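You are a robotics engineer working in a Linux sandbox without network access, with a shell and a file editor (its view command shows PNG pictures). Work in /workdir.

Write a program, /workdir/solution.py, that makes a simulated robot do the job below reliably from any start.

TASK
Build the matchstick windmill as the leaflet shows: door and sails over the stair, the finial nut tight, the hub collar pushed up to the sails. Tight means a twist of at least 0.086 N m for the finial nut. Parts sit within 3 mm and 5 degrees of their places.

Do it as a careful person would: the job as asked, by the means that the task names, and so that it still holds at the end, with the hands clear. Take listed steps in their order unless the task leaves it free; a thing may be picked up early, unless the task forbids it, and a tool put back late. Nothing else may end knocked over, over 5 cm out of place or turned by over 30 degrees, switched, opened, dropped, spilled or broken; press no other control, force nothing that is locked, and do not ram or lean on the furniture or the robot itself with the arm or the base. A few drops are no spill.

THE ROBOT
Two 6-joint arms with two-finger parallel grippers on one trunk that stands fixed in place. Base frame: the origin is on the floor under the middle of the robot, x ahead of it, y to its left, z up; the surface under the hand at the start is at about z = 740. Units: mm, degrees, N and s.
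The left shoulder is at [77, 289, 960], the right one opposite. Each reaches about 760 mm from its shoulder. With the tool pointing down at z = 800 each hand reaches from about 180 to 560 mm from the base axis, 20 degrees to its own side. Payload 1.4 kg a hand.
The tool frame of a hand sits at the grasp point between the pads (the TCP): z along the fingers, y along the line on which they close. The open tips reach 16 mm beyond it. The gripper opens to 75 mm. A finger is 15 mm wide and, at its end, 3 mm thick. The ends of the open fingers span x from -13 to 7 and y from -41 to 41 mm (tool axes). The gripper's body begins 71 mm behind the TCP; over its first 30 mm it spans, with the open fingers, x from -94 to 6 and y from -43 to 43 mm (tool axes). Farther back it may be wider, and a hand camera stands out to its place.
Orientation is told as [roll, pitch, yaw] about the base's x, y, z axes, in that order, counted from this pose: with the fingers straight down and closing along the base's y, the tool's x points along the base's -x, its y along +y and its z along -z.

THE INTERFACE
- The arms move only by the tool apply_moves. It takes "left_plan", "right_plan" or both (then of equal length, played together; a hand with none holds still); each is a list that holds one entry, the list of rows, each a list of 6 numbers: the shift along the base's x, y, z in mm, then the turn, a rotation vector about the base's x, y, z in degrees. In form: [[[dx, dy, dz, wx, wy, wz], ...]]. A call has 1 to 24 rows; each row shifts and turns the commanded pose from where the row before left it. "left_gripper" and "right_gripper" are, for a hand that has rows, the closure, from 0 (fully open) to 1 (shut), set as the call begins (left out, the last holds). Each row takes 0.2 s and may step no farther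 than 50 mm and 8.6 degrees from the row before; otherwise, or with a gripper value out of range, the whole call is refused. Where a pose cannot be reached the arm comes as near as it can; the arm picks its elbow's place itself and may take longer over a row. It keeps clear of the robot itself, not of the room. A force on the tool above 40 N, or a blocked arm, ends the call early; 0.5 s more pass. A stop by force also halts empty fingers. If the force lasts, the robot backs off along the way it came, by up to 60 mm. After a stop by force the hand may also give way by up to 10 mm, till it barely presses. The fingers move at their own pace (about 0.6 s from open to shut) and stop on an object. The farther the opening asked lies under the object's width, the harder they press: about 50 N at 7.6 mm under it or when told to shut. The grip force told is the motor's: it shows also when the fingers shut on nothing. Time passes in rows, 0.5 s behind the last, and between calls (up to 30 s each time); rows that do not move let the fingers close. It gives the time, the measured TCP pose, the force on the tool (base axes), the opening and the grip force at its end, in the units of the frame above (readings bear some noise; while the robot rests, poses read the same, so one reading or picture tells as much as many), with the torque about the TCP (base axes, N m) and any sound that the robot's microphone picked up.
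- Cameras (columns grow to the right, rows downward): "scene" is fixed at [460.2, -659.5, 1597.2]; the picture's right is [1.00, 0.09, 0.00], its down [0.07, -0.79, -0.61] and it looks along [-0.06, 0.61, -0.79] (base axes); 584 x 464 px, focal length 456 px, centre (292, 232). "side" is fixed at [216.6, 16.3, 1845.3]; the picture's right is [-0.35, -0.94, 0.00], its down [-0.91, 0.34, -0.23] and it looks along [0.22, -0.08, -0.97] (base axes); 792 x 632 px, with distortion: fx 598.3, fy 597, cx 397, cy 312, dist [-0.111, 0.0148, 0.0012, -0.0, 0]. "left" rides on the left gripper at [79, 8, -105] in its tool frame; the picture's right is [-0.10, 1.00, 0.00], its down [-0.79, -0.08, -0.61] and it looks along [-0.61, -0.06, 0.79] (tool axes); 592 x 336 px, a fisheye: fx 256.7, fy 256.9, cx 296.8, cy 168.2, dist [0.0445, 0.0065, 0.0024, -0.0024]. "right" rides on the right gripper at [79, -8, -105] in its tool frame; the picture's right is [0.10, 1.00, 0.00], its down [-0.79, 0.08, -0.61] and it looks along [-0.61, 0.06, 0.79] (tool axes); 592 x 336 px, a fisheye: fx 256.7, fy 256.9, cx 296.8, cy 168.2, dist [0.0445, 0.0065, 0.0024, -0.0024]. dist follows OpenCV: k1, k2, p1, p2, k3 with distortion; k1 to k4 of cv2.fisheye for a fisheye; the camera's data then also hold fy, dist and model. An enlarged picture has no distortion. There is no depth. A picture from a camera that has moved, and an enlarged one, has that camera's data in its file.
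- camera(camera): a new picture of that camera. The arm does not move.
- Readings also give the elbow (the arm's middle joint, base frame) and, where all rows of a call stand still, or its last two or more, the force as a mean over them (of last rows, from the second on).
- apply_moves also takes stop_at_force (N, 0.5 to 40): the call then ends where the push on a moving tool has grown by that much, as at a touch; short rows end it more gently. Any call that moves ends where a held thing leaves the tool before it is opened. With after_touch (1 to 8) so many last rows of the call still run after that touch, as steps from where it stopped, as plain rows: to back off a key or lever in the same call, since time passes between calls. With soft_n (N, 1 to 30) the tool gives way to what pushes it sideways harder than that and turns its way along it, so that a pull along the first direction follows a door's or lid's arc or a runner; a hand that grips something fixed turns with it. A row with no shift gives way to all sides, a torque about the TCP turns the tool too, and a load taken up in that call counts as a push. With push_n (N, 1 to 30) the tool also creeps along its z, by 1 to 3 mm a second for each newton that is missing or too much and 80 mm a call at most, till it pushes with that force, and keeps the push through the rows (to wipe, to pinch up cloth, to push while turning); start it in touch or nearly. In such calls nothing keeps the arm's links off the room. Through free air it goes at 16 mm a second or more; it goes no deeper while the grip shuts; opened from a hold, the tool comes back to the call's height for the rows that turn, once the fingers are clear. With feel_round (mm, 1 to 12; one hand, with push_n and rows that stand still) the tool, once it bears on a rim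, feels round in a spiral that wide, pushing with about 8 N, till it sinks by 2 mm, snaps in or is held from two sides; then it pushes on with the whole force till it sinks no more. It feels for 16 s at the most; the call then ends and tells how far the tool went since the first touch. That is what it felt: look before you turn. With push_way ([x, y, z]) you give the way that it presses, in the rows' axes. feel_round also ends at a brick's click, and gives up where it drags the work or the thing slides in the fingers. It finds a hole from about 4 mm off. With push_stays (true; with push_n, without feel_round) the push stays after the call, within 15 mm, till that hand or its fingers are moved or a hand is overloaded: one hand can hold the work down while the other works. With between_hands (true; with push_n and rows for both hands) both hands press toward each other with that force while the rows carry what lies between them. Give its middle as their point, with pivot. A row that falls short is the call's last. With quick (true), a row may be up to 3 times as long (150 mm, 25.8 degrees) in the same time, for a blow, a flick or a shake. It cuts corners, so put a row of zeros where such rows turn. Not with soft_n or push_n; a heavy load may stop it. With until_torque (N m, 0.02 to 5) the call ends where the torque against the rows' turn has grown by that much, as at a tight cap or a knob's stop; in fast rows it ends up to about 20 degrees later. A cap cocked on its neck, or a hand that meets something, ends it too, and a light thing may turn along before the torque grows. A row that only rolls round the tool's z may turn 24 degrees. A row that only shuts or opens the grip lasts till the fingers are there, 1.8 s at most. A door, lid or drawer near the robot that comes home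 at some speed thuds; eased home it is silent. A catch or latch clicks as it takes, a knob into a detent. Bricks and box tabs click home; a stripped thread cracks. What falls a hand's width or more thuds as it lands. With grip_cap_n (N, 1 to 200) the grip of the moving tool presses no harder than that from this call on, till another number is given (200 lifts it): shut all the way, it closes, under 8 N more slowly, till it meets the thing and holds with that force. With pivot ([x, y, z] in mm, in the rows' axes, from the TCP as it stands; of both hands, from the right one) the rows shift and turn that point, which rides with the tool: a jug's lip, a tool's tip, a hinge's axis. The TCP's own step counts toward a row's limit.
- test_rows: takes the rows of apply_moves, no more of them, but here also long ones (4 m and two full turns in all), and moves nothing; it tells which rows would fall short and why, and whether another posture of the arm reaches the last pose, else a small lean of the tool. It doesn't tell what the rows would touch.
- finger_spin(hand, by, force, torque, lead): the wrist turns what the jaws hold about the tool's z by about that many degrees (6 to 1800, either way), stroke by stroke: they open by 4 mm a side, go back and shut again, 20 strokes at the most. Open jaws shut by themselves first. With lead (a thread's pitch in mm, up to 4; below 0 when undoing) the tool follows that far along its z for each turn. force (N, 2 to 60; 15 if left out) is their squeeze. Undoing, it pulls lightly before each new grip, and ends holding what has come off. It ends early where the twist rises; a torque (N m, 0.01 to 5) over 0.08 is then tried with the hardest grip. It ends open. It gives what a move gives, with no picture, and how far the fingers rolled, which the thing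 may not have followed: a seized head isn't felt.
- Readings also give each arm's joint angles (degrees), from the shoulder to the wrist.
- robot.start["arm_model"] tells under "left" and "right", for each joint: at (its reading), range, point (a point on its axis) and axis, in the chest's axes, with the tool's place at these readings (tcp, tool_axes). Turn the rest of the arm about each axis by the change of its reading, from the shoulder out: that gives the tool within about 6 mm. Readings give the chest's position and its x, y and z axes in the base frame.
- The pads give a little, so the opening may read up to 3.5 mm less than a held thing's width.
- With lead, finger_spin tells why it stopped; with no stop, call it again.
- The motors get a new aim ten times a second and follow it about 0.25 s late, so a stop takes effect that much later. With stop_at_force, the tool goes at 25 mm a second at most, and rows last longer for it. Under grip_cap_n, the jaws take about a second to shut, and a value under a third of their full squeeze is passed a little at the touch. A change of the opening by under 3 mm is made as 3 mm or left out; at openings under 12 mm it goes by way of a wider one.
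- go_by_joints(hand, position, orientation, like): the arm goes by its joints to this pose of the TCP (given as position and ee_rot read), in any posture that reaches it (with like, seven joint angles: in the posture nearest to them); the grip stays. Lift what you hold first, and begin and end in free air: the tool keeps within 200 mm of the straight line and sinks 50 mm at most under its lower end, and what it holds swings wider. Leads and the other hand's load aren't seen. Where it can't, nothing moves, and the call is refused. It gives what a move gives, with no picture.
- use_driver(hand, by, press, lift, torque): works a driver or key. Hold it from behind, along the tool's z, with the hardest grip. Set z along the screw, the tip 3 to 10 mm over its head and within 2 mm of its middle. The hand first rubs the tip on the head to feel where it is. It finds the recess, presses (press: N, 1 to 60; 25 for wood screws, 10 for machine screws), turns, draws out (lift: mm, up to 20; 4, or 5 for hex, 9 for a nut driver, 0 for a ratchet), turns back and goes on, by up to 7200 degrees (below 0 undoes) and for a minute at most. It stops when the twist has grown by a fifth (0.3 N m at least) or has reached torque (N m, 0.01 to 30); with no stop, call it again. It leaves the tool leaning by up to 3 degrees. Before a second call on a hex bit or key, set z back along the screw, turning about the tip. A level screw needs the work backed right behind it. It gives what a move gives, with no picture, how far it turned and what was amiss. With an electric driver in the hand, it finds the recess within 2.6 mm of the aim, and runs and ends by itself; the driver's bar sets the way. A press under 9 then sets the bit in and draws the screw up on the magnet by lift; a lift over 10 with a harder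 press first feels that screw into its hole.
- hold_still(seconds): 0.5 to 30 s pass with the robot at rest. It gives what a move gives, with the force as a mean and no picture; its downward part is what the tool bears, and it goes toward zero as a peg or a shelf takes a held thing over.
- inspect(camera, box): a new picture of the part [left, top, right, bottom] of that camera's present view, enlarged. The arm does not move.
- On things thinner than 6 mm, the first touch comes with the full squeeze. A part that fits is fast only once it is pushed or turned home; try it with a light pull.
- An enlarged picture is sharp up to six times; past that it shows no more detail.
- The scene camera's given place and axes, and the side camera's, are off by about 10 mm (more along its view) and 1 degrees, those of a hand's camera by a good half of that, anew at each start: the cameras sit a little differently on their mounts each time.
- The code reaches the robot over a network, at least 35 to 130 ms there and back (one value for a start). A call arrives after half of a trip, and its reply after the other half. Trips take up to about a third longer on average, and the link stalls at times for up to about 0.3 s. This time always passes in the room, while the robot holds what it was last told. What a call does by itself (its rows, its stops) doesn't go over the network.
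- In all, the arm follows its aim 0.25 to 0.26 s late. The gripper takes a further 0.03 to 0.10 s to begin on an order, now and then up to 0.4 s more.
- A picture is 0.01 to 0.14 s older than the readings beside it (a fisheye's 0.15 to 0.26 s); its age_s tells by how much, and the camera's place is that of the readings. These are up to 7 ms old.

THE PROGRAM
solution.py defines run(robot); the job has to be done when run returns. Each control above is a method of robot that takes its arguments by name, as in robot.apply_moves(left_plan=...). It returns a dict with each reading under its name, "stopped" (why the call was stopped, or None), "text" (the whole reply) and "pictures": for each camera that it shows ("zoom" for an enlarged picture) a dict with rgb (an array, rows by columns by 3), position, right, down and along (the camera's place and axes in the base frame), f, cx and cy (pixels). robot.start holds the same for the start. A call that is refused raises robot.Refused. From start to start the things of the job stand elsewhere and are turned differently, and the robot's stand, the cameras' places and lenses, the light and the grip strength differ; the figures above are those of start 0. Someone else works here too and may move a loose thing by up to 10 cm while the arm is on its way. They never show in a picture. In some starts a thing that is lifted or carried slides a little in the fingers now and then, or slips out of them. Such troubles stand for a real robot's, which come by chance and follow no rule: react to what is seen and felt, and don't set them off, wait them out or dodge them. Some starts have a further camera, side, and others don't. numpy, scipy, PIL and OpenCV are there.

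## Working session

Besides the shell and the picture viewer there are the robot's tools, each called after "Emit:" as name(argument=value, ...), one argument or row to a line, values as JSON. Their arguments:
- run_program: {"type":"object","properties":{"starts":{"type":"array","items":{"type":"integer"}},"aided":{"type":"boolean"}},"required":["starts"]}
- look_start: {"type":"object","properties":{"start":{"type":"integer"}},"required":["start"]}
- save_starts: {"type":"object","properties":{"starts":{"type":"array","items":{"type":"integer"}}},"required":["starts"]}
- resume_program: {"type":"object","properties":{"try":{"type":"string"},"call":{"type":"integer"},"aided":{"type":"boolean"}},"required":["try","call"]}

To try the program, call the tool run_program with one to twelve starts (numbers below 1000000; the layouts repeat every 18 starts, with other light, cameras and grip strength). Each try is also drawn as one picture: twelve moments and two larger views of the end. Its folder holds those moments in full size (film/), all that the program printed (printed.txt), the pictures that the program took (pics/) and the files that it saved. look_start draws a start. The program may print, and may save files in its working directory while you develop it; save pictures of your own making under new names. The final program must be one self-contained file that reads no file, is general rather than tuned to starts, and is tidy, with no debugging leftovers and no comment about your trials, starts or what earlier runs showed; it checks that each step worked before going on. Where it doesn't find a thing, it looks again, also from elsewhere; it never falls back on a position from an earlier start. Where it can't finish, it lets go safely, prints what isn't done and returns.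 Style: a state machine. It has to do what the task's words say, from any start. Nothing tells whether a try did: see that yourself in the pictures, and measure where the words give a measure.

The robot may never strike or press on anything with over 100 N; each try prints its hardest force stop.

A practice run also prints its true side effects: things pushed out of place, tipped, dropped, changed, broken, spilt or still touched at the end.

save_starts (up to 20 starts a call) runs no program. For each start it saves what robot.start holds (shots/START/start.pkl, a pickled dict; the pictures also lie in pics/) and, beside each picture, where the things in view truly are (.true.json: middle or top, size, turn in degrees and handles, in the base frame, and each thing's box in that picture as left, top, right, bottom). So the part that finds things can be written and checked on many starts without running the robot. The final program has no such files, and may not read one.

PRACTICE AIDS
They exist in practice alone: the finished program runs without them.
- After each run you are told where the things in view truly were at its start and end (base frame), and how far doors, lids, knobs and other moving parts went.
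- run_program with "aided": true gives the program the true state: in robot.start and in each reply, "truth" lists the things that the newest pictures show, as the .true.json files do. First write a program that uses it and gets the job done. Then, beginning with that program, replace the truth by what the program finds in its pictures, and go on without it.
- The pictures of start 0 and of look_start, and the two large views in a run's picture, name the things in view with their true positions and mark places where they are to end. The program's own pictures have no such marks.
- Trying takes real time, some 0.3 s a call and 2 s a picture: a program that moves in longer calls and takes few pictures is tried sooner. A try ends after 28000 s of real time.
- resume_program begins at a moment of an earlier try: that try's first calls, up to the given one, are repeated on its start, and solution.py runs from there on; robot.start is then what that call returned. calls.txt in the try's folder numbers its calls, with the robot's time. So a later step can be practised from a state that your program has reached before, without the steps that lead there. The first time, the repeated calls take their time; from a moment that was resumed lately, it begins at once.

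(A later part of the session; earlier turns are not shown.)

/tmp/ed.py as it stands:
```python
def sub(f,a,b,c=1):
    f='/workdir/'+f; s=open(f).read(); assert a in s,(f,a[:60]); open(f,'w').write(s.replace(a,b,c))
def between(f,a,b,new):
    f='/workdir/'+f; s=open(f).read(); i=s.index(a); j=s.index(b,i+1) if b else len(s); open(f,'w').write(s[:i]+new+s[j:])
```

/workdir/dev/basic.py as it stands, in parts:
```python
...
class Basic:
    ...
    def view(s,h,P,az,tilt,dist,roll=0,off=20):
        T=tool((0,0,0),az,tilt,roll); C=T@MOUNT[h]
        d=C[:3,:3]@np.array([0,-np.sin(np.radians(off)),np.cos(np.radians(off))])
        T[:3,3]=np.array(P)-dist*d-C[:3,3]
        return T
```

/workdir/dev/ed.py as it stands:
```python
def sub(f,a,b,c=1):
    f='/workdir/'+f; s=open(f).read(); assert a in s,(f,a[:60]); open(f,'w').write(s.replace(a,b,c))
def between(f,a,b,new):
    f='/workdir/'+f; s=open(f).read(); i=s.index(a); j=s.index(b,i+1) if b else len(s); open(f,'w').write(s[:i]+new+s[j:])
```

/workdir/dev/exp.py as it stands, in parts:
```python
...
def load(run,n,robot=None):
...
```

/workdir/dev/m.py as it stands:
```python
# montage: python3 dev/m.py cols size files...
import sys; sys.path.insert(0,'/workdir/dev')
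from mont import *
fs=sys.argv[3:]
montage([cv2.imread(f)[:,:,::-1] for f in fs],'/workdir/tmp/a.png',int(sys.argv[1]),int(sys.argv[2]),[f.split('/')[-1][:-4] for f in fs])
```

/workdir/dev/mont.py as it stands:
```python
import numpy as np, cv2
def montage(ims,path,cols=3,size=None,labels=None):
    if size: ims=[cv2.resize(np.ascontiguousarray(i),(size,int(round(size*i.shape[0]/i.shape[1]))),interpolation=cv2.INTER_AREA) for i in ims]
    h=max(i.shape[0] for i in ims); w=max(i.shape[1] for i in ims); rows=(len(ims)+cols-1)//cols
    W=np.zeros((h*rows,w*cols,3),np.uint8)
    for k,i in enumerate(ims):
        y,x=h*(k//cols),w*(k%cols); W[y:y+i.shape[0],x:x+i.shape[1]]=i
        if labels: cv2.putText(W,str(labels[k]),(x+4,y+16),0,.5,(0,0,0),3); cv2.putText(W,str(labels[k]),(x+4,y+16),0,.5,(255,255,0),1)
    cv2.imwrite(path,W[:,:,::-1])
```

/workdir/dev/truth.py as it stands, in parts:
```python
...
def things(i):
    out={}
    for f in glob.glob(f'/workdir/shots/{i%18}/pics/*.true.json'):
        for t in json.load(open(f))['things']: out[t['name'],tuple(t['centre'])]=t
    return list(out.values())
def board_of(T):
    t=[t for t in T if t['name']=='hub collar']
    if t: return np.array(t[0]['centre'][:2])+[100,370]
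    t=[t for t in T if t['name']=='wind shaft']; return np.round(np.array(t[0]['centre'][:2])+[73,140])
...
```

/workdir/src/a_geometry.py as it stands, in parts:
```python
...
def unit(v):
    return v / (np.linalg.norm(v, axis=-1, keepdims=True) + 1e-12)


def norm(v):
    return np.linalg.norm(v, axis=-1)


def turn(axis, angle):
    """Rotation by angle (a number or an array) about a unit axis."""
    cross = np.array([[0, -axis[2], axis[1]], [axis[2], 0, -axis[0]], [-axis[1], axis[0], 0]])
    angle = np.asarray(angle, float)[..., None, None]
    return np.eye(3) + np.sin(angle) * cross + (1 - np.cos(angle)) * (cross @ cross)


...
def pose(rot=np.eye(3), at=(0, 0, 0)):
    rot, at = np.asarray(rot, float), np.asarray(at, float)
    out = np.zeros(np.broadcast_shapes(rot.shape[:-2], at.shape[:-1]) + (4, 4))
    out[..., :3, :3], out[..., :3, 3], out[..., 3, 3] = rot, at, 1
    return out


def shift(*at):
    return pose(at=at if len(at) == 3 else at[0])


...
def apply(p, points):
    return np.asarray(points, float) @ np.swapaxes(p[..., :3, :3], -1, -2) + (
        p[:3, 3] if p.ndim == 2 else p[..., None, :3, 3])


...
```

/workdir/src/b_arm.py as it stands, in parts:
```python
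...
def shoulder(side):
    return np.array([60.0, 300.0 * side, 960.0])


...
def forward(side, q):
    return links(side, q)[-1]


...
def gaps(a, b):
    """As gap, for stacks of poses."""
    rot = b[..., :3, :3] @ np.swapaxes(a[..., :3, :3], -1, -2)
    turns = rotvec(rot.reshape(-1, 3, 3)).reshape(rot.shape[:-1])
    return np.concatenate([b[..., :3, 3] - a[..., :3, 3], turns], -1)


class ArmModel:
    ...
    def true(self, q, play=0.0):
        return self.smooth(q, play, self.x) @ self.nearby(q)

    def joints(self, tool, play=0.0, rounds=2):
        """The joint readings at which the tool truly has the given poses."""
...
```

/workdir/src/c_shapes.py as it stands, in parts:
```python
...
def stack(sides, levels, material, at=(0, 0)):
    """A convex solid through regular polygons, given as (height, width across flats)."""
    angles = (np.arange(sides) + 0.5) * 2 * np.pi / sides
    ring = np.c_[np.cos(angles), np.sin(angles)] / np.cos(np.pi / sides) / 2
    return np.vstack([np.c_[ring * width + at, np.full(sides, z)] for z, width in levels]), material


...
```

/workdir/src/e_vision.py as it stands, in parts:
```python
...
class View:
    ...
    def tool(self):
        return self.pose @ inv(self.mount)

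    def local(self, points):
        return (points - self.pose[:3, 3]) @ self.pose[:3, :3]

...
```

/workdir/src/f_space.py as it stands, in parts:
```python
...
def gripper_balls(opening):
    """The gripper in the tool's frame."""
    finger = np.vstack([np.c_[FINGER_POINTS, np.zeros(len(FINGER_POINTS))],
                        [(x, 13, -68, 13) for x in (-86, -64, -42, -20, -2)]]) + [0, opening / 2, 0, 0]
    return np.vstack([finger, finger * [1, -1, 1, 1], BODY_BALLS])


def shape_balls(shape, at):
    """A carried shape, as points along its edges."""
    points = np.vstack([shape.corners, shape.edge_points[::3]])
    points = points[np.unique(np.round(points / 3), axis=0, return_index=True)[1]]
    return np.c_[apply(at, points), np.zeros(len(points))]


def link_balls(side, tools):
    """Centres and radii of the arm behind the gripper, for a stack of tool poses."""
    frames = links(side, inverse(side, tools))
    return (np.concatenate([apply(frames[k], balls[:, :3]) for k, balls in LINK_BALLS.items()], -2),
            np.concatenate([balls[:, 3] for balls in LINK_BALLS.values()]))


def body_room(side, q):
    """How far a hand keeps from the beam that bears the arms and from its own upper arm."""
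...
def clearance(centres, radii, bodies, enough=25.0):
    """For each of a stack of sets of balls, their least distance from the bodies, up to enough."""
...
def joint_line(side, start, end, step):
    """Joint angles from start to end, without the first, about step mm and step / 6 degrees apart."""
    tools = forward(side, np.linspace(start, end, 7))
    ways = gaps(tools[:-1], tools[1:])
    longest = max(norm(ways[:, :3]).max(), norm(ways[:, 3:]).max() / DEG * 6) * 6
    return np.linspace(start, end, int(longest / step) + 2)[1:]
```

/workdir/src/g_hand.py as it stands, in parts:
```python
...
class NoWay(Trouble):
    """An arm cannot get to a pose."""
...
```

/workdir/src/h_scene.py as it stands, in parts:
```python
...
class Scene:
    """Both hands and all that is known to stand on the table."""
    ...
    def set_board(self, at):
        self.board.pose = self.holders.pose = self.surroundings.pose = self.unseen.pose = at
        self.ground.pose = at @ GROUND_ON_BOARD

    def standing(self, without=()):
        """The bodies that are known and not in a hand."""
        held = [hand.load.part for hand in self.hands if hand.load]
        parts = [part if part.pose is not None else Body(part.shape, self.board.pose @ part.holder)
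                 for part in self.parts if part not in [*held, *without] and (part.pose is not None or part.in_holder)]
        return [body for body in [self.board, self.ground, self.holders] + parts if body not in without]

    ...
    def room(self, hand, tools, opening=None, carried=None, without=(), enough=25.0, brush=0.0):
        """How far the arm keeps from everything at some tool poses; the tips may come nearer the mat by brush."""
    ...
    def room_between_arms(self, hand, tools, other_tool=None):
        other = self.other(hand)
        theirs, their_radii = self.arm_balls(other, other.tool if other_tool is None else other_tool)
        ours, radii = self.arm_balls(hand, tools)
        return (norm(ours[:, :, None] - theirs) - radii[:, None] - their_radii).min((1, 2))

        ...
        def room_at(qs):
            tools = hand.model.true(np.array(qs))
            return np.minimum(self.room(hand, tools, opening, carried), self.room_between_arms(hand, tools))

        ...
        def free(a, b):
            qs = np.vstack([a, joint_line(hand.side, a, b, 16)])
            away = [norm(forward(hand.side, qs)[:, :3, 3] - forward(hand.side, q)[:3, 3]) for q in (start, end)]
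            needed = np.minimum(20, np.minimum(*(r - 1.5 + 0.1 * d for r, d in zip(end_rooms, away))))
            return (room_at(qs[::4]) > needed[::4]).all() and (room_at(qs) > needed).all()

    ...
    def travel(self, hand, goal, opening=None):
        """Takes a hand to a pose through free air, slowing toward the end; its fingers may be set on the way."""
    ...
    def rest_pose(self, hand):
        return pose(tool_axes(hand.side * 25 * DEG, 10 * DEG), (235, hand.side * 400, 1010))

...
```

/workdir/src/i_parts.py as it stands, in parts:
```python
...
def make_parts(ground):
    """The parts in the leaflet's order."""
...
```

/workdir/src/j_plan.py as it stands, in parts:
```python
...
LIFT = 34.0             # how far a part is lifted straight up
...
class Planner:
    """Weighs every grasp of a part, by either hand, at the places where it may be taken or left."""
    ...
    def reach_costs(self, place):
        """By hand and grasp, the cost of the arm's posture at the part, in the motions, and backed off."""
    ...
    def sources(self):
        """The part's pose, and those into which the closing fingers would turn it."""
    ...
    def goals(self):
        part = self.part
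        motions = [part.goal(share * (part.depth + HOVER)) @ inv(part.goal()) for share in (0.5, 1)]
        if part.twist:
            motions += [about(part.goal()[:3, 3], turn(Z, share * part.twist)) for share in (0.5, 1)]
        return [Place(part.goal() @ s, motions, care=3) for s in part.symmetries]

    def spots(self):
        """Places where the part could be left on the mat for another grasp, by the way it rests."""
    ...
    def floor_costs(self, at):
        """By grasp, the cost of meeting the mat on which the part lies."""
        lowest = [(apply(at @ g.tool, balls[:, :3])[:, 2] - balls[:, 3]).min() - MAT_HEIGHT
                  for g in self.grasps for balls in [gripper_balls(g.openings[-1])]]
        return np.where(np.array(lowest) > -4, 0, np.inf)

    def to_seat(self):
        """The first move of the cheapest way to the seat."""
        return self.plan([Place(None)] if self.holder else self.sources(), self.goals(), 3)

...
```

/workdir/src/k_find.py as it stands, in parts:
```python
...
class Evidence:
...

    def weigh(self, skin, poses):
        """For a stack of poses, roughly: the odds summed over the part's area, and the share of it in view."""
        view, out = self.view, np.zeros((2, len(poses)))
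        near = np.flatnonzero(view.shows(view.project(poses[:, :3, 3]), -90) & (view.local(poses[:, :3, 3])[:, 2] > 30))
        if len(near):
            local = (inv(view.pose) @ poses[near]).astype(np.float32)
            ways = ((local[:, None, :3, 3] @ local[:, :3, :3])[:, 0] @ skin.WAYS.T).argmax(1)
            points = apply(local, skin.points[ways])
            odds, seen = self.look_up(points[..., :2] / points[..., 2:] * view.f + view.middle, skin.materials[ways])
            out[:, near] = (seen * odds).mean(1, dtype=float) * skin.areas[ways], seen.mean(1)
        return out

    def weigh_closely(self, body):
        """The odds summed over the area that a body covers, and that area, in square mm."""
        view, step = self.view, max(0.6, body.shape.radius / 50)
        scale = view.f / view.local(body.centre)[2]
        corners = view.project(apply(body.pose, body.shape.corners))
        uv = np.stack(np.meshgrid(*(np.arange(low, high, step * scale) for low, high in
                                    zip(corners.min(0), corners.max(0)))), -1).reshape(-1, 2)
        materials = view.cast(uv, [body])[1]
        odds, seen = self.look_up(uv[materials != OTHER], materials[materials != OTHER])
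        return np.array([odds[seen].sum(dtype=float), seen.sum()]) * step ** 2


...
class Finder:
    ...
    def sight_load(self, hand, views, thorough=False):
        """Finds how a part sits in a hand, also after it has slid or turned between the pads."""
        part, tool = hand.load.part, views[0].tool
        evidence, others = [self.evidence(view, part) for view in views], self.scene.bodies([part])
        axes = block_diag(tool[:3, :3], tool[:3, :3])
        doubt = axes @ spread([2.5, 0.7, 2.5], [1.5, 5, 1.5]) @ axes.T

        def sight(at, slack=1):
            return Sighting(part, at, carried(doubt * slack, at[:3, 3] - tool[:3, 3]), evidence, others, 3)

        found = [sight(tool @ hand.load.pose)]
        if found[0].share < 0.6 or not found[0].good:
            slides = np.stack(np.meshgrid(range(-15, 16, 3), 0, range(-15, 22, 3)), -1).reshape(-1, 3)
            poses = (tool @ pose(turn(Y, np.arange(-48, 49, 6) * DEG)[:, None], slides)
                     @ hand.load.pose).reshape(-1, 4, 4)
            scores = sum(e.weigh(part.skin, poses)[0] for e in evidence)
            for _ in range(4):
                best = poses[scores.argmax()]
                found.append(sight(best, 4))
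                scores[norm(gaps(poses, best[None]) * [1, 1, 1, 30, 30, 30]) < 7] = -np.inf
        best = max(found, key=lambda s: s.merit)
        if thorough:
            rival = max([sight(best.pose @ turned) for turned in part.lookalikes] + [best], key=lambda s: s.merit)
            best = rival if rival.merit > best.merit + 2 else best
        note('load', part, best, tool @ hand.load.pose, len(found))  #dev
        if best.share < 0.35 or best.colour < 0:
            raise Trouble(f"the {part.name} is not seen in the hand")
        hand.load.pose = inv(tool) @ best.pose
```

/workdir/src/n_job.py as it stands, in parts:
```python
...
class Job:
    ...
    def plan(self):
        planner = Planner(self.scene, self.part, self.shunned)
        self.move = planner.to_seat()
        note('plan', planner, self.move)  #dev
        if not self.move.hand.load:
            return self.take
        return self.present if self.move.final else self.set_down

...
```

```bash
cd /workdir/runs/037_start8; sed -n '/^89 /,/^125 /p' log.txt | cut -c1-150 | head -24; cd o; python3 /workdir/dev/m.py 4 380 0085_conf* 0089_load* 009*_load* 0100_*; cd ..; cp /workdir/tmp/a.png /workdir/tmp/b.png; ls pics | sed -n '1,200p' | grep png | tr '\n' ' ' | cut -c1-900
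```

```text
89  load [-5.3 -19.6 -17.9|-45.9 12.9 1.5] s0.85 c2.5 n5 cam 0.76/60
89 == plan stair 152s
89  plan LL cost 18.1 w 24 open None 40 lean 38 q [-55.  47. 100.  50.  54.  60.]
89 == set_down stair 152s
94  load [0.2 -1.6 0.6|-1.6 -0.3 -0.4] s0.65 c2.4 n1 cam 0.78/40
100  confirm [0.7 0.6 -0.0|-0.0 0.0 1.1] s0.05 c-1.0 cam 0.77/34
100  seen stair [-118.3  375.8    6.6] up [-0.0, 0.0, 1.0] s1.00 c1.7 lead 5.1 n1
100 !! the stair lies otherwise than was thought confirm<set_down<set_down<run
100 == recover stair 173s
102 == locate stair 174s
102 == plan stair 174s
102  plan L cost 10.2 w 24 open 40 40 lean 10 q [27. 50. 77. 45. 92. 27.]
102 == take stair 174s
106  confirm [0.6 0.4 -0.0|0.1 -0.0 0.2] s0.88 c2.2 cam 0.78/36
107  missed [-0.2 -1.9 -0.7|0.3 0.1 -0.1]
108  closed 23.3 24
111  load [1.7 -2.0 -0.1|-0.1 -0.3 0.1] s0.84 c2.4 n1 cam 0.72/29
111 == plan stair 184s
111  plan L cost 3.2 w 24 open None 40 lean 10 q [27. 51. 76. 45. 93. 27.]
111 == present stair 184s
117  load [-0.3 -0.1 0.0|-0.2 -0.0 0.2] s0.77 c2.2 n1 cam 0.91/317 0.94/244
117 == join stair 198s
120  joint own [-0.6 0.2 0.1|-0.2 0.2 0.0] 0.60 par [0.0 0.0 -0.0|-0.0 0.0 0.0] 0.94 cam 0.91/308 0.92/238
123  peck 0 2.0 7 [-2.1  0.9  1.2]
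000_left.png 000_right.png 000_scene.png 000_side.png 003_zoom.png 004_zoom.png 005_zoom.png 007_zoom.png 009_zoom.png 012_zoom.png 014_zoom.png 017_zoom.png 021_zoom.png 022_zoom.png 023_zoom.png 025_zoom.png 027_zoom.png 030_zoom.png 032_zoom.png 036_zoom.png 039_zoom.png 041_zoom.png 044_zoom.png 046_zoom.png 049_zoom.png 053_zoom.png 055_zoom.png 057_zoom.png 060_zoom.png 062_zoom.png 064_zoom.png 068_zoom.png 071_zoom.png 073_zoom.png 075_zoom.png 078_zoom.png 080_zoom.png 084_zoom.png 086_zoom.png 088_zoom.png 091_zoom.png 093_zoom.png 096_zoom.png 102_zoom.png 103_zoom.png 107_zoom.png 112_zoom.png 113_zoom.png 119_zoom.png 120_zoom.png 126_zoom.png 127_zoom.png 131_zoom.png 132_zoom.png 138_zoom.png 139_zoom.png 142_zoom.png 143_zoom.png 147_zoom.png 148_zoom.png 150_zoom.png 151_zoom.png 154_zoom.png 155_zoom.png 161_zoom.png 163_zoom.png 167_zoom.png 168_zoom.png 174_zoom.png 1
```

View /workdir/tmp/b.png

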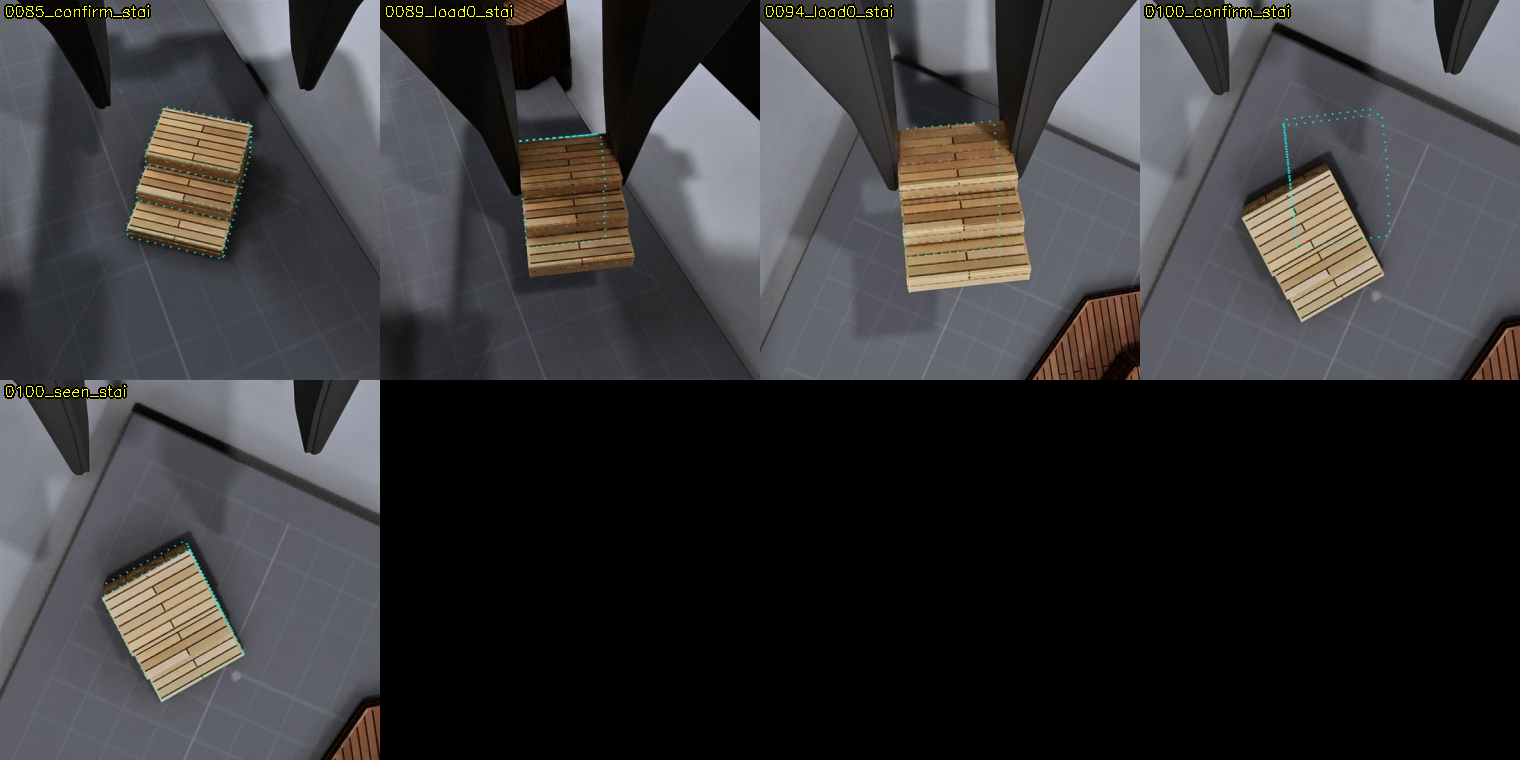

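```bash
cd /workdir; cat > /tmp/e.py <<'EOF'
import sys; sys.path.insert(0,'/workdir/dev')
from ed import *
between('src/k_find.py','        found = [sight(tool @ hand.load.pose)]','        if thorough:','''        def departure(poses):
            return norm(gaps(poses @ inv(hand.load.pose), tool[None]) * [1, 1, 1, 30, 30, 30]) / 4

        found = [sight(tool @ hand.load.pose)]
        if found[0].share < 0.6 or not found[0].good:
            slides = np.stack(np.meshgrid(range(-15, 16, 3), 0, range(-15, 22, 3)), -1).reshape(-1, 3)
            poses = (tool @ pose(turn(Y, np.arange(-48, 49, 6) * DEG)[:, None], slides)
                     @ hand.load.pose).reshape(-1, 4, 4)
            scores = sum(e.weigh(part.skin, poses)[0] for e in evidence) / 100 - departure(poses)
            for _ in range(4):
                best = poses[scores.argmax()]
                found.append(sight(best, 4))
                scores[norm(gaps(poses, best[None]) * [1, 1, 1, 30, 30, 30]) < 7] = -np.inf
        best = max(found, key=lambda s: s.merit - departure(s.pose[None])[0])
''')
sub('src/k_find.py','''            out[:, near] = (seen * odds).mean(1, dtype=float) * skin.areas[ways], seen.mean(1)''',
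'''            areas = skin.areas[ways] * self.nearness(points[..., 2].mean(1))
            out[:, near] = (seen * odds).mean(1, dtype=float) * areas, seen.mean(1)''')
sub('src/k_find.py','''    def weigh(self, skin''','''    def nearness(self, depth):
        """How much larger an area at some depth shows than at the view's target."""
        return np.clip(self.view.local(self.view.target)[2] / depth, 0.7, 1.4) ** 2

    def weigh(self, skin''')
sub('src/k_find.py','''seen.sum()]) * step ** 2''','''seen.sum()]) * step ** 2 * self.nearness(view.f / scale)''')
EOF
python3 /tmp/e.py; export OMP_NUM_THREADS=1 OPENBLAS_NUM_THREADS=1; sed -n '/^305 /,/^325 /p' runs/037_start8/log.txt | cut -c1-140 | head -30; cat > /tmp/a.py <<'EOF'
import sys; sys.path.insert(0,'/workdir/dev')
from exp import *
job,st=load('037_start8',317)
S=job.scene; job.plan(); m=job.move; H=m.hand
goal=shift(LIFT*Z)@m.target@inv(H.load.pose)
end=H.model.joints(goal); print(H.q/DEG,end/DEG,H.tool[:3,3],goal[:3,3])
carried=shape_balls(H.load.part.shape,H.load.pose)
for q in np.linspace(H.q,end,9):
    t=H.model.true(q[None]); print(t[0,:3,3],S.room(H,t,None,carried),S.room(H,t),body_room(H.side,q[None]),S.room_between_arms(H,t))
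EOF
python3 /tmp/a.py
```

```text
305  joint own [0.0 0.2 -0.3|0.3 -0.0 -0.0] 0.94 par [0.2 -0.2 -0.3|-0.3 0.2 -0.1] 0.88 cam 0.84/27 0.89/279
305  seat 0.3 aside 0.4 abs [-0.4 -0.5 -0.3|0.7 -0.1 -0.6]
305 == locate head 495s
305 == plan head 495s
305  plan RLL cost 38.7 w 40 open 56 56 lean 40 q [ 31.  56.  73.  30. 122.  59.]
305 == take head 495s
311  confirm [1.4 -0.4 0.1|0.0 0.1 -0.1] s0.83 c2.0 cam 0.78/35
312  missed [-0.0 -1.6 0.1|0.2 -0.1 0.1]
313  closed 39.6 40
315  load [-2.1 0.6 -0.4|-0.1 1.0 0.4] s0.69 c1.7 n1 cam 0.78/29
315 == plan head 511s
315  plan RLL cost 35.2 w 40 open None 56 lean 41 q [ 31.  56.  74.  29. 123.  59.]
315 == set_down head 512s
315 !! the right arm finds no free way route<travel<set_down<set_down<run
315 == recover head 512s
317 == plan head 515s
317  plan RLL cost 38.2 w 40 open None 56 lean 41 q [ 31.  56.  74.  29. 123.  59.]
317 == set_down head 516s
317 !! the right arm finds no free way route<travel<set_down<set_down<run
317 == recover head 516s
319 == plan head 518s
319  plan RLL cost 41.2 w 40 open None 56 lean 41 q [ 31.  56.  74.  29. 123.  59.]
319 == set_down head 519s
319 !! the right arm finds no free way route<travel<set_down<set_down<run
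319 == recover head 519s
322 == plan head 524s
322  plan RLL cost 44.2 w 40 open None 56 lean 41 q [ 31.  56.  74.  29. 123.  59.]
322 == set_down head 524s
324  load [-0.8 -0.1 0.3|0.0 0.0 -0.4] s0.64 c2.0 n1 cam 0.85/174
329  confirm [-0.1 -0.4 -0.1|0.0 0.0 0.3] s0.78 c1.6 cam 0.82/129
  plan RLL cost 35.2 w 40 open None 56 lean 41 q [ 31.  56.  74.  29. 123.  59.]
[  3.9  53.3  75.6  16.  103.9  24.2] [ 30.9  52.6  71.7  34.6 122.7  59.2] [ 603.7 -280.7  796.3] [522.9 -72.6 809.1]
[ 603.5 -280.2  796.4] [15.7] [20.7] [279.2] [507.2]
[ 597.5 -251.3  796.9] [17.7] [17.7] [279.6] [500.1]
[ 590.1 -223.1  797.7] [12.2] [25.] [279.8] [492.9]
[ 581.5 -195.8  798.8] [14.5] [25.] [280.1] [483.3]
[ 571.7 -169.3  800.2] [23.5] [25.] [280.2] [472.2]
[ 560.9 -143.8  801.9] [25.] [25.] [276.3] [458.9]
[ 549.1 -119.1  804. ] [25.] [25.] [265.4] [441.2]
[536.4 -95.4 806.4] [25.] [25.] [253.4] [414.5]
[522.9 -72.6 809.1] [25.] [25.] [240.4] [387.]
```

```bash
cd /workdir; cat > /tmp/e.py <<'EOF'
import sys; sys.path.insert(0,'/workdir/dev')
from ed import *
between('src/h_scene.py','        def free(a, b):','    def travel(','''        def free(a, b, margin):
            qs = np.vstack([a, joint_line(hand.side, a, b, min(margin + 4, 16))])
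            away = [norm(forward(hand.side, qs)[:, :3, 3] - forward(hand.side, q)[:3, 3]) for q in (start, end)]
            needed = np.minimum(margin, np.minimum(*(r - 1.5 + 0.1 * d for r, d in zip(end_rooms, away))))
            return (room_at(qs[::4]) > needed[::4]).all() and (room_at(qs) > needed).all()

        def raised(tool, up, back):
            inward = unit((shoulder(hand.side) - tool[:3, 3]) * [1, 1, 0])
            q = hand.model.joints(shift(up * Z + back * inward) @ tool)
            return np.clip(q, LOWEST + np.radians([4, 4, 18, 4, 4, 4]), HIGHEST - 4 * DEG)

        detours = [(0, 0), (30, 0), (60, 20), (0, 60), (110, 30), (50, 110), (170, 60), (130, 150), (240, 130)]
        rest = hand.model.joints(self.rest_pose(hand))
        for margin in (20, 10, 4):
            if free(start, end, margin):
                return [end]
            outs, ins = ([(norm(d), q) for d in detours for q in [raised(tool, *d) if any(d) else own]
                          if free(own, q, margin)] for tool, own in ((hand.tool, start), (goal, end)))
            for (_, a), (_, b) in sorted(itertools.product(outs, ins), key=lambda p: p[0][0] + p[1][0]):
                if free(a, b, margin):
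                    return [a, b, end]
            a, b = (next((q for _, q in ways if free(q, rest, margin)), None) for ways in (outs, ins))
            if a is not None and b is not None:
                return [a, rest, b, end]
        raise NoWay(f"the {hand.name} arm finds no free way")

''')
EOF
python3 /tmp/e.py; cat dev/t11.py dev/plans.sh; cat dev/truth.py | head -30
```

```text
from truth import *
import pickle,time
class R: pass
t=time.time(); r=R(); r.start=pickle.load(open('shots/0/start.pkl','rb')); S=Scene(r); S.parts=make_parts(S.ground); S.keep_out=[S.surroundings]; print(time.time()-t)
print([(p.name,len(p.grasps),[round(t/DEG) for _,t in p.rests]) for p in S.parts])
for i in map(int,sys.argv[1:] or range(18)):
    T=things(i); B=board_of(T); S.set_board(shift(*B,752)); Q=poses(T,B,S.parts); t=time.time(); out=[]
    for p in S.parts: p.pose=Q.get(p.name)
    for p in S.parts:
        if p.pose is None: out.append(p.name[:4]+':?')
        else:
          try:
            pl=Planner(S,p); m=pl.plan(); lean=np.arccos(-(m.target@m.grasp.tool)[2,2])/DEG
            out.append('%s:%s%.0f'%(p.name[:4],''.join('LR'[h] for _,h,_ in pl.legs),pl.cost-REGRASP_COST*(len(pl.legs)-1)))
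          except Trouble as e: out.append(p.name[:4]+':FAIL')
        p.pose=p.goal()
    print(i,B,'%.0fs'%(time.time()-t),' '.join(out))
export OMP_NUM_THREADS=1 OPENBLAS_NUM_THREADS=1; cd /workdir
python3 dev/t11.py 0 2 3 4 5 6 9 12 14 > tmp/o1.txt 2>&1 & python3 dev/t11.py 1 7 8 10 11 13 15 16 17 > tmp/o2.txt 2>&1; wait; tail -q -n +3 tmp/o1.txt tmp/o2.txt | sed 's/door.*narr:[LR0-9]*//' | sort -n
# poses of the parts from the practice truth (yaw + tilt only; tilted ones need a fit)
import json,glob,sys; sys.path[:0]=['/workdir/src','/workdir/dev']
from k_find import *
NAMES={'door stair':'stair','mill gallery':'gallery','mill head':'head','mill roof':'roof'}
def things(i):
    out={}
    for f in glob.glob(f'/workdir/shots/{i%18}/pics/*.true.json'):
        for t in json.load(open(f))['things']: out[t['name'],tuple(t['centre'])]=t
    return list(out.values())
def board_of(T):
    t=[t for t in T if t['name']=='hub collar']
    if t: return np.array(t[0]['centre'][:2])+[100,370]
    t=[t for t in T if t['name']=='wind shaft']; return np.round(np.array(t[0]['centre'][:2])+[73,140])
def poses(T,B,parts):
    P={p.name:p for p in parts}; out={}
    for t in T:
        n=NAMES.get(t['name'],t['name']); c=np.array(t['centre'])
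        if n=='sail arm': n='blue sail' if c[2]>800 else 'red sail'
        if n not in P: continue
        R=turn(Z,(t['yaw']+90)*DEG)
        if n in('wind shaft','hub collar'): R=np.eye(3)
        elif n=='blue sail': R=turn(X,90*DEG)
        elif n=='finial nut' and t['tilt']>45: R=turn(Z,t['yaw']*DEG)@turn(Y,90*DEG)
        elif t['tilt']>60: R=R@(turn(Y,90*DEG) if n=='red sail' else turn(X,90*DEG))
        elif t['tilt']>3:
            d=c[:2]-B; k=np.argmax(abs(d)-BOARD_SIZE/2); o=np.eye(3)[k]*np.sign(d[k]); R=turn(np.cross(Z,o),t['tilt']*DEG)@R
        out[n]=pose(R,c-R@P[n].shape.centre)
    return out
```

```bash
cd /workdir; sed -i 's/pl.plan()/pl.to_seat()/; s/        p.pose=p.goal()/        p.pose=p.goal(); p.built=True; p.in_holder=False/; s/for p in S.parts: p.pose=Q.get(p.name)/for p in S.parts: p.pose=Q.get(p.name); p.built=False; p.in_holder=p.holder is not None/' dev/t11.py; sed -i 's/^from k_find import/from n_job import/; s/^import json,glob,sys; sys.path\[:0\]=\(.*\)$/import json,glob,sys; sys.path[:0]=\1/' dev/truth.py; time bash dev/plans.sh
```

```text
0 [474.  30.] 1s stai:L5  head:R3 roof:R13 fini:R18 tail:R9 wind:R5 red :R7 blue:L3 hub :R4
1 [474.  30.] 2s stai:LL6  head:L15 roof:L4 fini:R10 tail:R9 wind:R5 red :R4 blue:L3 hub :R4
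2 [374.  80.] 5s stai:LL4  head:L7 roof:R5 fini:R7 tail:R6 wind:FAIL red :L3 blue:L2 hub :FAIL
3 [374. 180.] 8s stai:L3  head:FAIL roof:RL7 fini:L19 tail:L14 wind:FAIL red :FAIL blue:L2 hub :R21
4 [374.  30.] 4s stai:L3  head:R2 roof:R6 fini:R6 tail:R3 wind:FAIL red :R9 blue:R2 hub :FAIL
5 [474.  80.] 4s stai:LL5  head:R18 roof:R14 fini:R8 tail:RR16 wind:L5 red :R20 blue:L2 hub :R8
6 [424. 180.] 3s stai:RL15  head:L5 roof:R16 fini:R9 tail:RL20 wind:L6 red :R6 blue:L3 hub :R14
7 [424. 180.] 4s stai:L3  head:L1 roof:L6 fini:FAIL tail:RLL19 wind:L6 red :L3 blue:L3 hub :R14
8 [474.  80.] 5s stai:L19  head:RLL10 roof:R11 fini:R23 tail:RR16 wind:L5 red :L3 blue:L2 hub :R8
9 [474. 130.] 10s stai:L9  head:R23 roof:L4 fini:RL27 tail:RR23 wind:L7 red :L3 blue:L2 hub :R13
10 [524. 180.] 5s stai:LL5  head:FAIL roof:RL13 fini:L8 tail:FAIL wind:L5 red :LL25 blue:R11 hub :L9
11 [474. 230.] 7s stai:L16  head:L3 roof:L4 fini:FAIL tail:RL19 wind:L5 red :L12 blue:R9 hub :L4
12 [474. 130.] 5s stai:LL5  head:LL14 roof:RL8 fini:R20 tail:RL11 wind:L5 red :R18 blue:L2 hub :R13
13 [424.  80.] 2s stai:L4  head:R4 roof:R10 fini:R12 tail:R11 wind:L6 red :L3 blue:L2 hub :R20
14 [374. 180.] 6s stai:L18  head:L4 roof:RL9 fini:FAIL tail:L14 wind:FAIL red :FAIL blue:L2 hub :R21
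15 [474. 130.] 6s stai:L4  head:L2 roof:R21 fini:L21 tail:RL11 wind:L5 red :R17 blue:L2 hub :R13
16 [424.  80.] 3s stai:L8  head:R8 roof:L5 fini:L7 tail:R11 wind:L6 red :FAIL blue:L2 hub :R20
17 [474.  30.] 2s stai:L5  head:R15 roof:L7 fini:R7 tail:R9 wind:R5 red :FAIL blue:L3 hub :R4
real	0m53.406s
user	1m33.149s
sys	0m0.318s
```

```bash
cd /workdir; cat > dev/t18.py <<'EOF'
from truth import *
import pickle,time
np.set_printoptions(precision=1, suppress=True, linewidth=170)
class R: pass
r=R(); r.start=pickle.load(open('shots/0/start.pkl','rb')); S=Scene(r); S.parts=make_parts(S.ground); S.keep_out=[S.surroundings]
def setup(i,name):
    T=things(i); B=board_of(T); S.set_board(shift(*B,752)); Q=poses(T,B,S.parts)
    for p in S.parts: p.pose=Q.get(p.name); p.built=False; p.in_holder=p.holder is not None
    for p in S.parts:
        if p.name.startswith(name): return p,B
        p.pose=p.goal(); p.built=True; p.in_holder=False
def diag(i,name):
    p,B=setup(i,name); pl=Planner(S,p); print(i,p.name,'rel',p.centre-[*B,752],'abs',p.centre,'up',p.pose[2,:3],'grasps',len(p.grasps),'rests',[round(t/DEG) for _,t in p.rests])
    for tag,places in (('src',pl.sources()),('goal',pl.goals())):
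        ok=[];n=0
        for pc in places[:8]:
            c=pl.reach_costs(pc)
            for h,g in zip(*np.nonzero(np.isfinite(c))):
                n+=1; rc,_=pl.room(S.hands[h],pl.grasps[g],pc)
                if rc<np.inf: ok.append((c[h,g]+rc+pl.costs[g],'LR'[h],pl.grasps[g].width,(pc.pose@pl.tools[g])[:3,2].round(2).tolist()))
        print(' ',tag,'reach',n,'room',len(ok),[(round(a[0]),*a[1:]) for a in sorted(ok)[:3]])
if __name__=='__main__':
    for a in sys.argv[1:]: i,n=a.split(':'); diag(int(i),n)
EOF
export OMP_NUM_THREADS=1 OPENBLAS_NUM_THREADS=1; python3 dev/t18.py 2:wind 3:wind 2:hub 3:head 10:head 3:red 14:red 16:red 17:red 10:tail 7:fin 11:fin 14:fin
```

```text
2 wind shaft rel [ -74. -140.    8.] abs [300. -60. 760.] up [0. 0. 1.] grasps 272 rests [34, 6]
  src reach 100 room 97 [(1, 'R', 16, [0.0, -0.0, -1.0]), (1, 'R', 16, [-0.17, 0.0, -0.98]), (2, 'R', 16, [-0.34, 0.0, -0.94])]
  goal reach 136 room 96 [(5, 'L', 16, [0.64, -0.0, -0.77]), (5, 'L', 16, [0.64, -0.0, -0.77]), (5, 'L', 16, [0.64, -0.0, -0.77])]
3 wind shaft rel [ -74. -140.    8.] abs [300.  40. 760.] up [0. 0. 1.] grasps 272 rests [34, 6]
  src reach 102 room 98 [(1, 'L', 16, [0.0, -0.0, -1.0]), (1, 'R', 16, [0.0, -0.0, -1.0]), (1, 'L', 16, [-0.17, 0.0, -0.98])]
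  goal reach 204 room 124 [(5, 'L', 16, [0.64, -0.0, -0.77]), (5, 'L', 16, [0.64, -0.0, -0.77]), (5, 'L', 16, [0.64, -0.0, -0.77])]
2 hub collar rel [-100. -370.   11.] abs [ 274. -290.  763.] up [0. 0. 1.] grasps 544 rests [23, 61, 23]
  src reach 166 room 30 [(3, 'R', 22, [-0.17, 0.0, -0.98]), (4, 'R', 22, [-0.34, 0.0, -0.94]), (4, 'R', 22, [-0.17, 0.0, -0.98])]
  goal reach 682 room 506 [(3, 'L', 22, [0.34, 0.0, -0.94]), (3, 'L', 22, [0.34, 0.0, -0.94]), (3, 'L', 22, [0.34, -0.0, -0.94])]
3 head rel [ -31. -478.    8.] abs [ 343. -298.  760.] up [0. 1. 0.] grasps 102 rests [56, 32, 32, 18, 18, 18, 19]
  src reach 90 room 0 []
  goal reach 30 room 30 [(1, 'L', 40, [0.17, -0.0, -0.98]), (1, 'L', 40, [0.34, -0.0, -0.94]), (1, 'L', 40, [0.5, -0.0, -0.87])]
10 head rel [ 160. -343.   27.] abs [ 684. -163.  779.] up [ 0.3 -0.1  1. ] grasps 102 rests [56, 32, 32, 18, 18, 18, 19]
  src reach 25 room 3 [(4, 'R', 40, [0.64, 0.31, -0.7]), (10, 'R', 40, [0.68, 0.19, -0.7]), (12, 'R', 40, [0.58, 0.42, -0.7])]
  goal reach 12 room 12 [(2, 'L', 40, [0.64, -0.0, -0.77]), (2, 'L', 40, [0.77, -0.0, -0.64]), (2, 'L', 40, [0.87, -0.0, -0.5])]
3 red sail rel [ 191. -353.   -9.] abs [ 565. -173.  743.] up [-1.  0.  0.] grasps 224 rests [16, 73]
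  src reach 245 room 0 []
  goal reach 296 room 284 [(2, 'L', 5, [-0.0, -0.64, -0.77]), (2, 'L', 5, [-0.0, -0.64, -0.77]), (2, 'L', 5, [-0.0, -0.34, -0.94])]
14 red sail rel [-157. -318.    0.] abs [ 217. -138.  752.] up [0. 0. 1.] grasps 224 rests [16, 73]
  src reach 69 room 0 []
  goal reach 296 room 284 [(2, 'L', 5, [-0.0, -0.64, -0.77]), (2, 'L', 5, [-0.0, -0.64, -0.77]), (2, 'L', 5, [-0.0, -0.34, -0.94])]
16 red sail rel [-102. -443.   -4.] abs [ 322. -363.  748.] up [-1.  0.  0.] grasps 224 rests [16, 73]
  src reach 109 room 0 []
  goal reach 284 room 276 [(2, 'L', 5, [-0.0, -0.77, -0.64]), (2, 'L', 5, [-0.0, -0.77, -0.64]), (2, 'L', 5, [-0.0, -0.77, -0.64])]
17 red sail rel [ 173. -253.   -9.] abs [ 647. -223.  743.] up [-1.  0.  0.] grasps 224 rests [16, 73]
  src reach 92 room 0 []
  goal reach 236 room 228 [(3, 'L', 5, [0.0, -0.77, -0.64]), (3, 'L', 5, [0.0, -0.77, -0.64]), (3, 'R', 5, [-0.0, 0.87, -0.5])]
10 tail vane rel [  69. -365.   26.] abs [ 593. -185.  778.] up [0. 0. 1.] grasps 144 rests [10, 80, 80, 9, 8]
  src reach 13 room 8 [(2, 'R', 5, [0.64, -0.0, -0.77]), (2, 'R', 5, [0.64, -0.0, -0.77]), (3, 'R', 5, [0.5, -0.0, -0.87])]
  goal reach 15 room 8 [(2, 'L', 5, [0.77, -0.0, -0.64]), (4, 'L', 5, [0.87, -0.0, -0.5]), (4, 'L', 5, [0.64, -0.0, -0.77])]
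7 finial nut rel [-169. -348.   -4.] abs [ 255. -168.  748.] up [-1.  0.  0.] grasps 816 rests [48, 9]
  src reach 338 room 19 [(6, 'R', 17.8, [0.02, 0.31, -0.95]), (6, 'R', 17.8, [-0.12, 0.4, -0.91]), (6, 'R', 17.8, [-0.0, -0.0, -1.0])]
  goal reach 472 room 448 [(6, 'L', 17.8, [0.48, -0.13, -0.87]), (6, 'L', 17.8, [0.48, -0.13, -0.87]), (6, 'L', 17.8, [0.48, -0.13, -0.87])]
11 finial nut rel [ 201. -312.   -4.] abs [675. -82. 748.] up [-1.  0.  0.] grasps 816 rests [48, 9]
  src reach 507 room 1 [(12, 'R', 17.8, [0.66, 0.14, -0.74])]
  goal reach 344 room 328 [(6, 'L', 17.8, [0.5, 0.0, -0.87]), (6, 'L', 17.8, [0.5, 0.0, -0.87]), (6, 'L', 17.8, [0.5, 0.0, -0.87])]
14 finial nut rel [121.   5.   9.] abs [495. 185. 761.] up [-1.  0.  0.] grasps 816 rests [48, 9]
  src reach 708 room 4 [(10, 'L', 17.8, [0.21, 0.54, -0.81]), (13, 'L', 17.8, [0.22, -0.48, -0.85]), (18, 'L', 17.8, [0.31, 0.68, -0.66])]
  goal reach 496 room 496 [(5, 'L', 17.8, [0.33, -0.09, -0.94]), (5, 'L', 17.8, [0.33, -0.09, -0.94]), (5, 'L', 17.8, [0.33, -0.09, -0.94])]
```

```bash
cd /workdir; export OMP_NUM_THREADS=1 OPENBLAS_NUM_THREADS=1; cat > /tmp/a.py <<'EOF'
import sys; sys.path.insert(0,'/workdir/dev')
from t18 import *
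for i,n in ((2,'wind'),(2,'hub'),(10,'head'),(10,'tail'),(7,'fin'),(14,'fin')):
    p,B=setup(i,n); pl=Planner(S,p); sp=pl.spots(); print(i,n,[len(s) for s in sp],[s.pose[:3,3].round().tolist() for s in sp[0][::12]])
    for s in sp:
        fl=pl.floor_costs(s[0].pose); c=np.array([pl.reach_costs(x)+fl for x in s]); print('  floor ok',np.isfinite(fl).sum(),'finite',np.isfinite(c).sum())
    try: m=pl.to_seat(); print(pl.cost,pl.legs)
    except Trouble as e: print(e,len(pl.checked))
EOF
python3 /tmp/a.py
```

```text
2 wind [144] [[424.0, 333.0, 760.0], [424.0, 428.0, 760.0], [424.0, 238.0, 760.0], [424.0, -78.0, 760.0], [351.0, 270.0, 760.0], [351.0, 459.0, 760.0], [351.0, 365.0, 760.0], [497.0, 459.0, 760.0], [497.0, -173.0, 760.0], [497.0, 365.0, 760.0], [497.0, 270.0, 760.0], [278.0, 238.0, 760.0]]
  floor ok 40 finite 3213
no hand can take the wind shaft to its place 16
2 hub [144, 144, 144] [[417.0, 346.0, 763.0], [417.0, -119.0, 763.0], [417.0, 445.0, 763.0], [417.0, 213.0, 763.0], [374.0, 279.0, 763.0], [374.0, -53.0, 763.0], [460.0, 279.0, 763.0], [460.0, -53.0, 763.0], [460.0, -186.0, 763.0], [331.0, 412.0, 763.0], [331.0, -285.0, 763.0], [331.0, 213.0, 763.0]]
  floor ok 36 finite 3136
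  floor ok 160 finite 14376
  floor ok 36 finite 3136
no hand can take the hub collar to its place 277
10 head [108, 108, 108, 108, 108, 108, 108] [[420.0, 425.0, 752.0], [420.0, 547.0, 752.0], [484.0, 364.0, 752.0], [484.0, 486.0, 752.0], [549.0, 547.0, 752.0], [549.0, 425.0, 752.0], [614.0, 364.0, 752.0], [614.0, 486.0, 752.0], [420.0, 302.0, 752.0]]
  floor ok 44 finite 1663
  floor ok 7 finite 241
  floor ok 7 finite 243
  floor ok 22 finite 794
  floor ok 24 finite 877
  floor ok 23 finite 846
  floor ok 23 finite 845
no hand can take the head to its place 0
10 tail [144, 144, 144, 144, 144] [[386.0, 560.0, 758.0], [386.0, 465.0, 758.0], [386.0, 370.0, 758.0], [460.0, 497.0, 758.0], [460.0, 402.0, 758.0], [534.0, 465.0, 758.0], [534.0, 560.0, 758.0], [534.0, 339.0, 758.0], [607.0, 529.0, 758.0], [607.0, 434.0, 758.0], [386.0, 275.0, 758.0], [460.0, 307.0, 758.0]]
  floor ok 42 finite 2212
  floor ok 0 finite 0
  floor ok 0 finite 0
  floor ok 38 finite 2037
  floor ok 23 finite 1176
no hand can take the tail vane to its place 0
7 fin [144, 144] [[382.0, 510.0, 752.0], [382.0, 378.0, 752.0], [424.0, -18.0, 752.0], [424.0, 312.0, 752.0], [424.0, 444.0, 752.0], [424.0, 577.0, 752.0], [340.0, 312.0, 752.0], [340.0, 444.0, 752.0], [340.0, 577.0, 752.0], [466.0, 378.0, 752.0], [466.0, 510.0, 752.0], [297.0, 510.0, 752.0]]
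  floor ok 216 finite 16740
  floor ok 97 finite 6859
no hand can take the finial nut to its place 67
14 fin [144, 144] [[416.0, 444.0, 752.0], [416.0, -18.0, 752.0], [416.0, 543.0, 752.0], [416.0, 312.0, 752.0], [374.0, 378.0, 752.0], [458.0, 378.0, 752.0], [458.0, 48.0, 752.0], [458.0, -84.0, 752.0], [332.0, 312.0, 752.0], [332.0, 543.0, 752.0], [332.0, 444.0, 752.0], [501.0, 577.0, 752.0]]
  floor ok 216 finite 17364
  floor ok 97 finite 7161
no hand can take the finial nut to its place 65
```

```bash
cd /workdir; export OMP_NUM_THREADS=1 OPENBLAS_NUM_THREADS=1; cat > /tmp/a.py <<'EOF'
import sys; sys.path.insert(0,'/workdir/dev')
from t18 import *
p,B=setup(2,'wind'); pl=Planner(S,p)
src=np.array([pl.reach_costs(x) for x in pl.sources()]); go=np.array([pl.reach_costs(x) for x in pl.goals()]); s=pl.spots()[0]; fl=pl.floor_costs(s[0].pose); sp=np.array([pl.reach_costs(x)+fl for x in s])
print(s[0].pose.round(2), p.pose.round(2))
f=lambda t:set(np.flatnonzero(np.isfinite(t).any((0,1))).tolist())
print(len(f(src)),len(f(go)),len(f(sp)),len(f(src)&f(sp)),len(f(go)&f(sp)),len(f(src)&f(go)))
for g in sorted(f(sp))[:40:4]: print(g,pl.tools[g][:3,2].round(2),pl.tools[g][:3,1].round(1),pl.tools[g][:3,3])
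EOF
python3 /tmp/a.py
```

```text
[[  1.    0.    0.  423.7]
 [  0.    0.   -1.  333. ]
 [  0.    1.    0.  760. ]
 [  0.    0.    0.    1. ]] [[  1.    0.    0.  313.2]
 [  0.    1.    0.  -60. ]
 [  0.    0.    1.  760. ]
 [  0.    0.    0.    1. ]]
20 80 40 0 14 6
1 [ 0. -1.  0.] [0. 0. 1.] [-10.5  12.5  -0. ]
9 [ 0.3 -0.9 -0. ] [0. 0. 1.] [-16.   13.5   0. ]
17 [ 0.6 -0.8 -0. ] [0. 0. 1.] [-19.8  12.8   0. ]
121 [-0.6 -0.8  0. ] [0. 0. 1.] [-1.2 12.8 -0. ]
129 [-0.3 -0.9  0. ] [0. 0. 1.] [-3.  12.5 -0. ]
137 [ 0. -1.  0.] [ 0. -0. -1.] [-11.5  12.5  -0. ]
145 [-0.3 -0.9 -0. ] [ 0. -0. -1.] [-9.  13.5  0. ]
153 [-0.6 -0.8 -0. ] [ 0. -0. -1.] [-9.2 11.8  0. ]
257 [ 0.6 -0.8  0. ] [ 0. -0. -1.] [-19.8  12.8  -0. ]
265 [ 0.3 -0.9  0. ] [ 0. -0. -1.] [-16.   13.5  -0. ]
```

```bash
cd /workdir; export OMP_NUM_THREADS=1 OPENBLAS_NUM_THREADS=1; cat >> dev/t18.py <<'EOF'
def why(i,name,top=5):
    p,B=setup(i,name); pl=Planner(S,p); pc=pl.sources()[0]; c=pl.reach_costs(pc); out=[]
    N={id(S.board):'board',id(S.ground):'ground',id(S.holders):'hold',id(S.surroundings):'surr'}
    for h,g in zip(*np.nonzero(np.isfinite(c))):
        G=pl.grasps[g]; t=pc.pose@G.tool; balls=gripper_balls(G.openings[-1]); W=np.array([t,t@shift(0,0,-20),t@shift(0,0,-42)])
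        cen,rad=link_balls(S.hands[h].side,W); cen=np.concatenate([cen,apply(W,balls[:,:3])],1); rad=np.r_[rad,balls[:,3]]
        d={N.get(id(b)) or getattr(b,'name','?'):round(float(v),1) for b in S.standing([p])+S.keep_out if (v:=clearance(cen,rad,[b],8).min())<4}
        out.append((min(list(d.values())+[9]),'LR'[h],G.width,t[:3,2].round(2).tolist(),d))
    print(i,name)
    for o in sorted(out,key=lambda o:-o[0])[:top]: print('  ',o[1:])
EOF
python3 -c "
import sys; sys.path.insert(0,'dev')
from t18 import *
for a in ((3,'red'),(17,'red'),(16,'red'),(14,'red'),(3,'head')): why(*a,3)
"; python3 dev/m.py 2 700 shots/3/pics/*scene.png shots/14/pics/*scene.png shots/16/pics/*scene.png shots/17/pics/*scene.png
```

```text
3 red
   ('L', 5, [0.95, 0.33, 0.0], {'board': -42.3, 'hold': -38.6, 'blue sail': -20.2, 'surr': -2.2})
   ('L', 5, [-0.02, -1.0, 0.0], {'board': -42.7, 'ground': -28.7, 'door tier': -10.8, 'wide tier': -14.5, 'gallery': -31.3, 'medium tier': -21.6, 'narrow tier': -23.7, 'head': -29.1, 'roof': -28.2, 'finial nut': -6.3, 'tail vane': 3.2, 'wind shaft': -29.7, 'surr': -33.4})
   ('L', 5, [0.98, -0.19, 0.0], {'board': -42.8, 'hold': -38.6, 'blue sail': -9.9})
17 red
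   ('R', 5, [0.71, 0.71, 0.0], {'board': -40.9, 'hold': -7.6, 'surr': -27.9})
   ('R', 5, [0.71, 0.71, 0.0], {'board': -41.0, 'hold': -1.0, 'surr': -39.0})
   ('R', 5, [0.57, 0.82, 0.0], {'board': -41.7, 'hold': -1.0, 'surr': -39.0})
16 red
   ('L', 5, [0.0, -1.0, -0.0], {'board': -36.3, 'hold': -6.0, 'blue sail': -6.0})
   ('L', 5, [0.0, -1.0, -0.0], {'board': -36.4, 'hold': -6.0, 'blue sail': -6.0})
   ('L', 5, [-0.17, -0.98, -0.0], {'board': -36.5, 'hold': -6.0, 'blue sail': -4.8})
14 red
3 head
   ('L', 40, [-0.14, -0.99, 0.0], {'board': -35.5, 'hold': -21.1, 'tail vane': -13.4, 'wind shaft': -6.5, 'blue sail': -14.2, 'hub collar': -20.0})
   ('L', 40, [0.21, -0.98, 0.0], {'board': -35.7, 'hold': -30.5, 'wind shaft': -6.6, 'blue sail': -2.1, 'hub collar': -6.2})
   ('L', 40, [-0.31, -0.95, 0.0], {'board': -35.8, 'hold': -34.1, 'tail vane': -10.5, 'wind shaft': -7.9, 'blue sail': -3.7, 'hub collar': -4.8})
```

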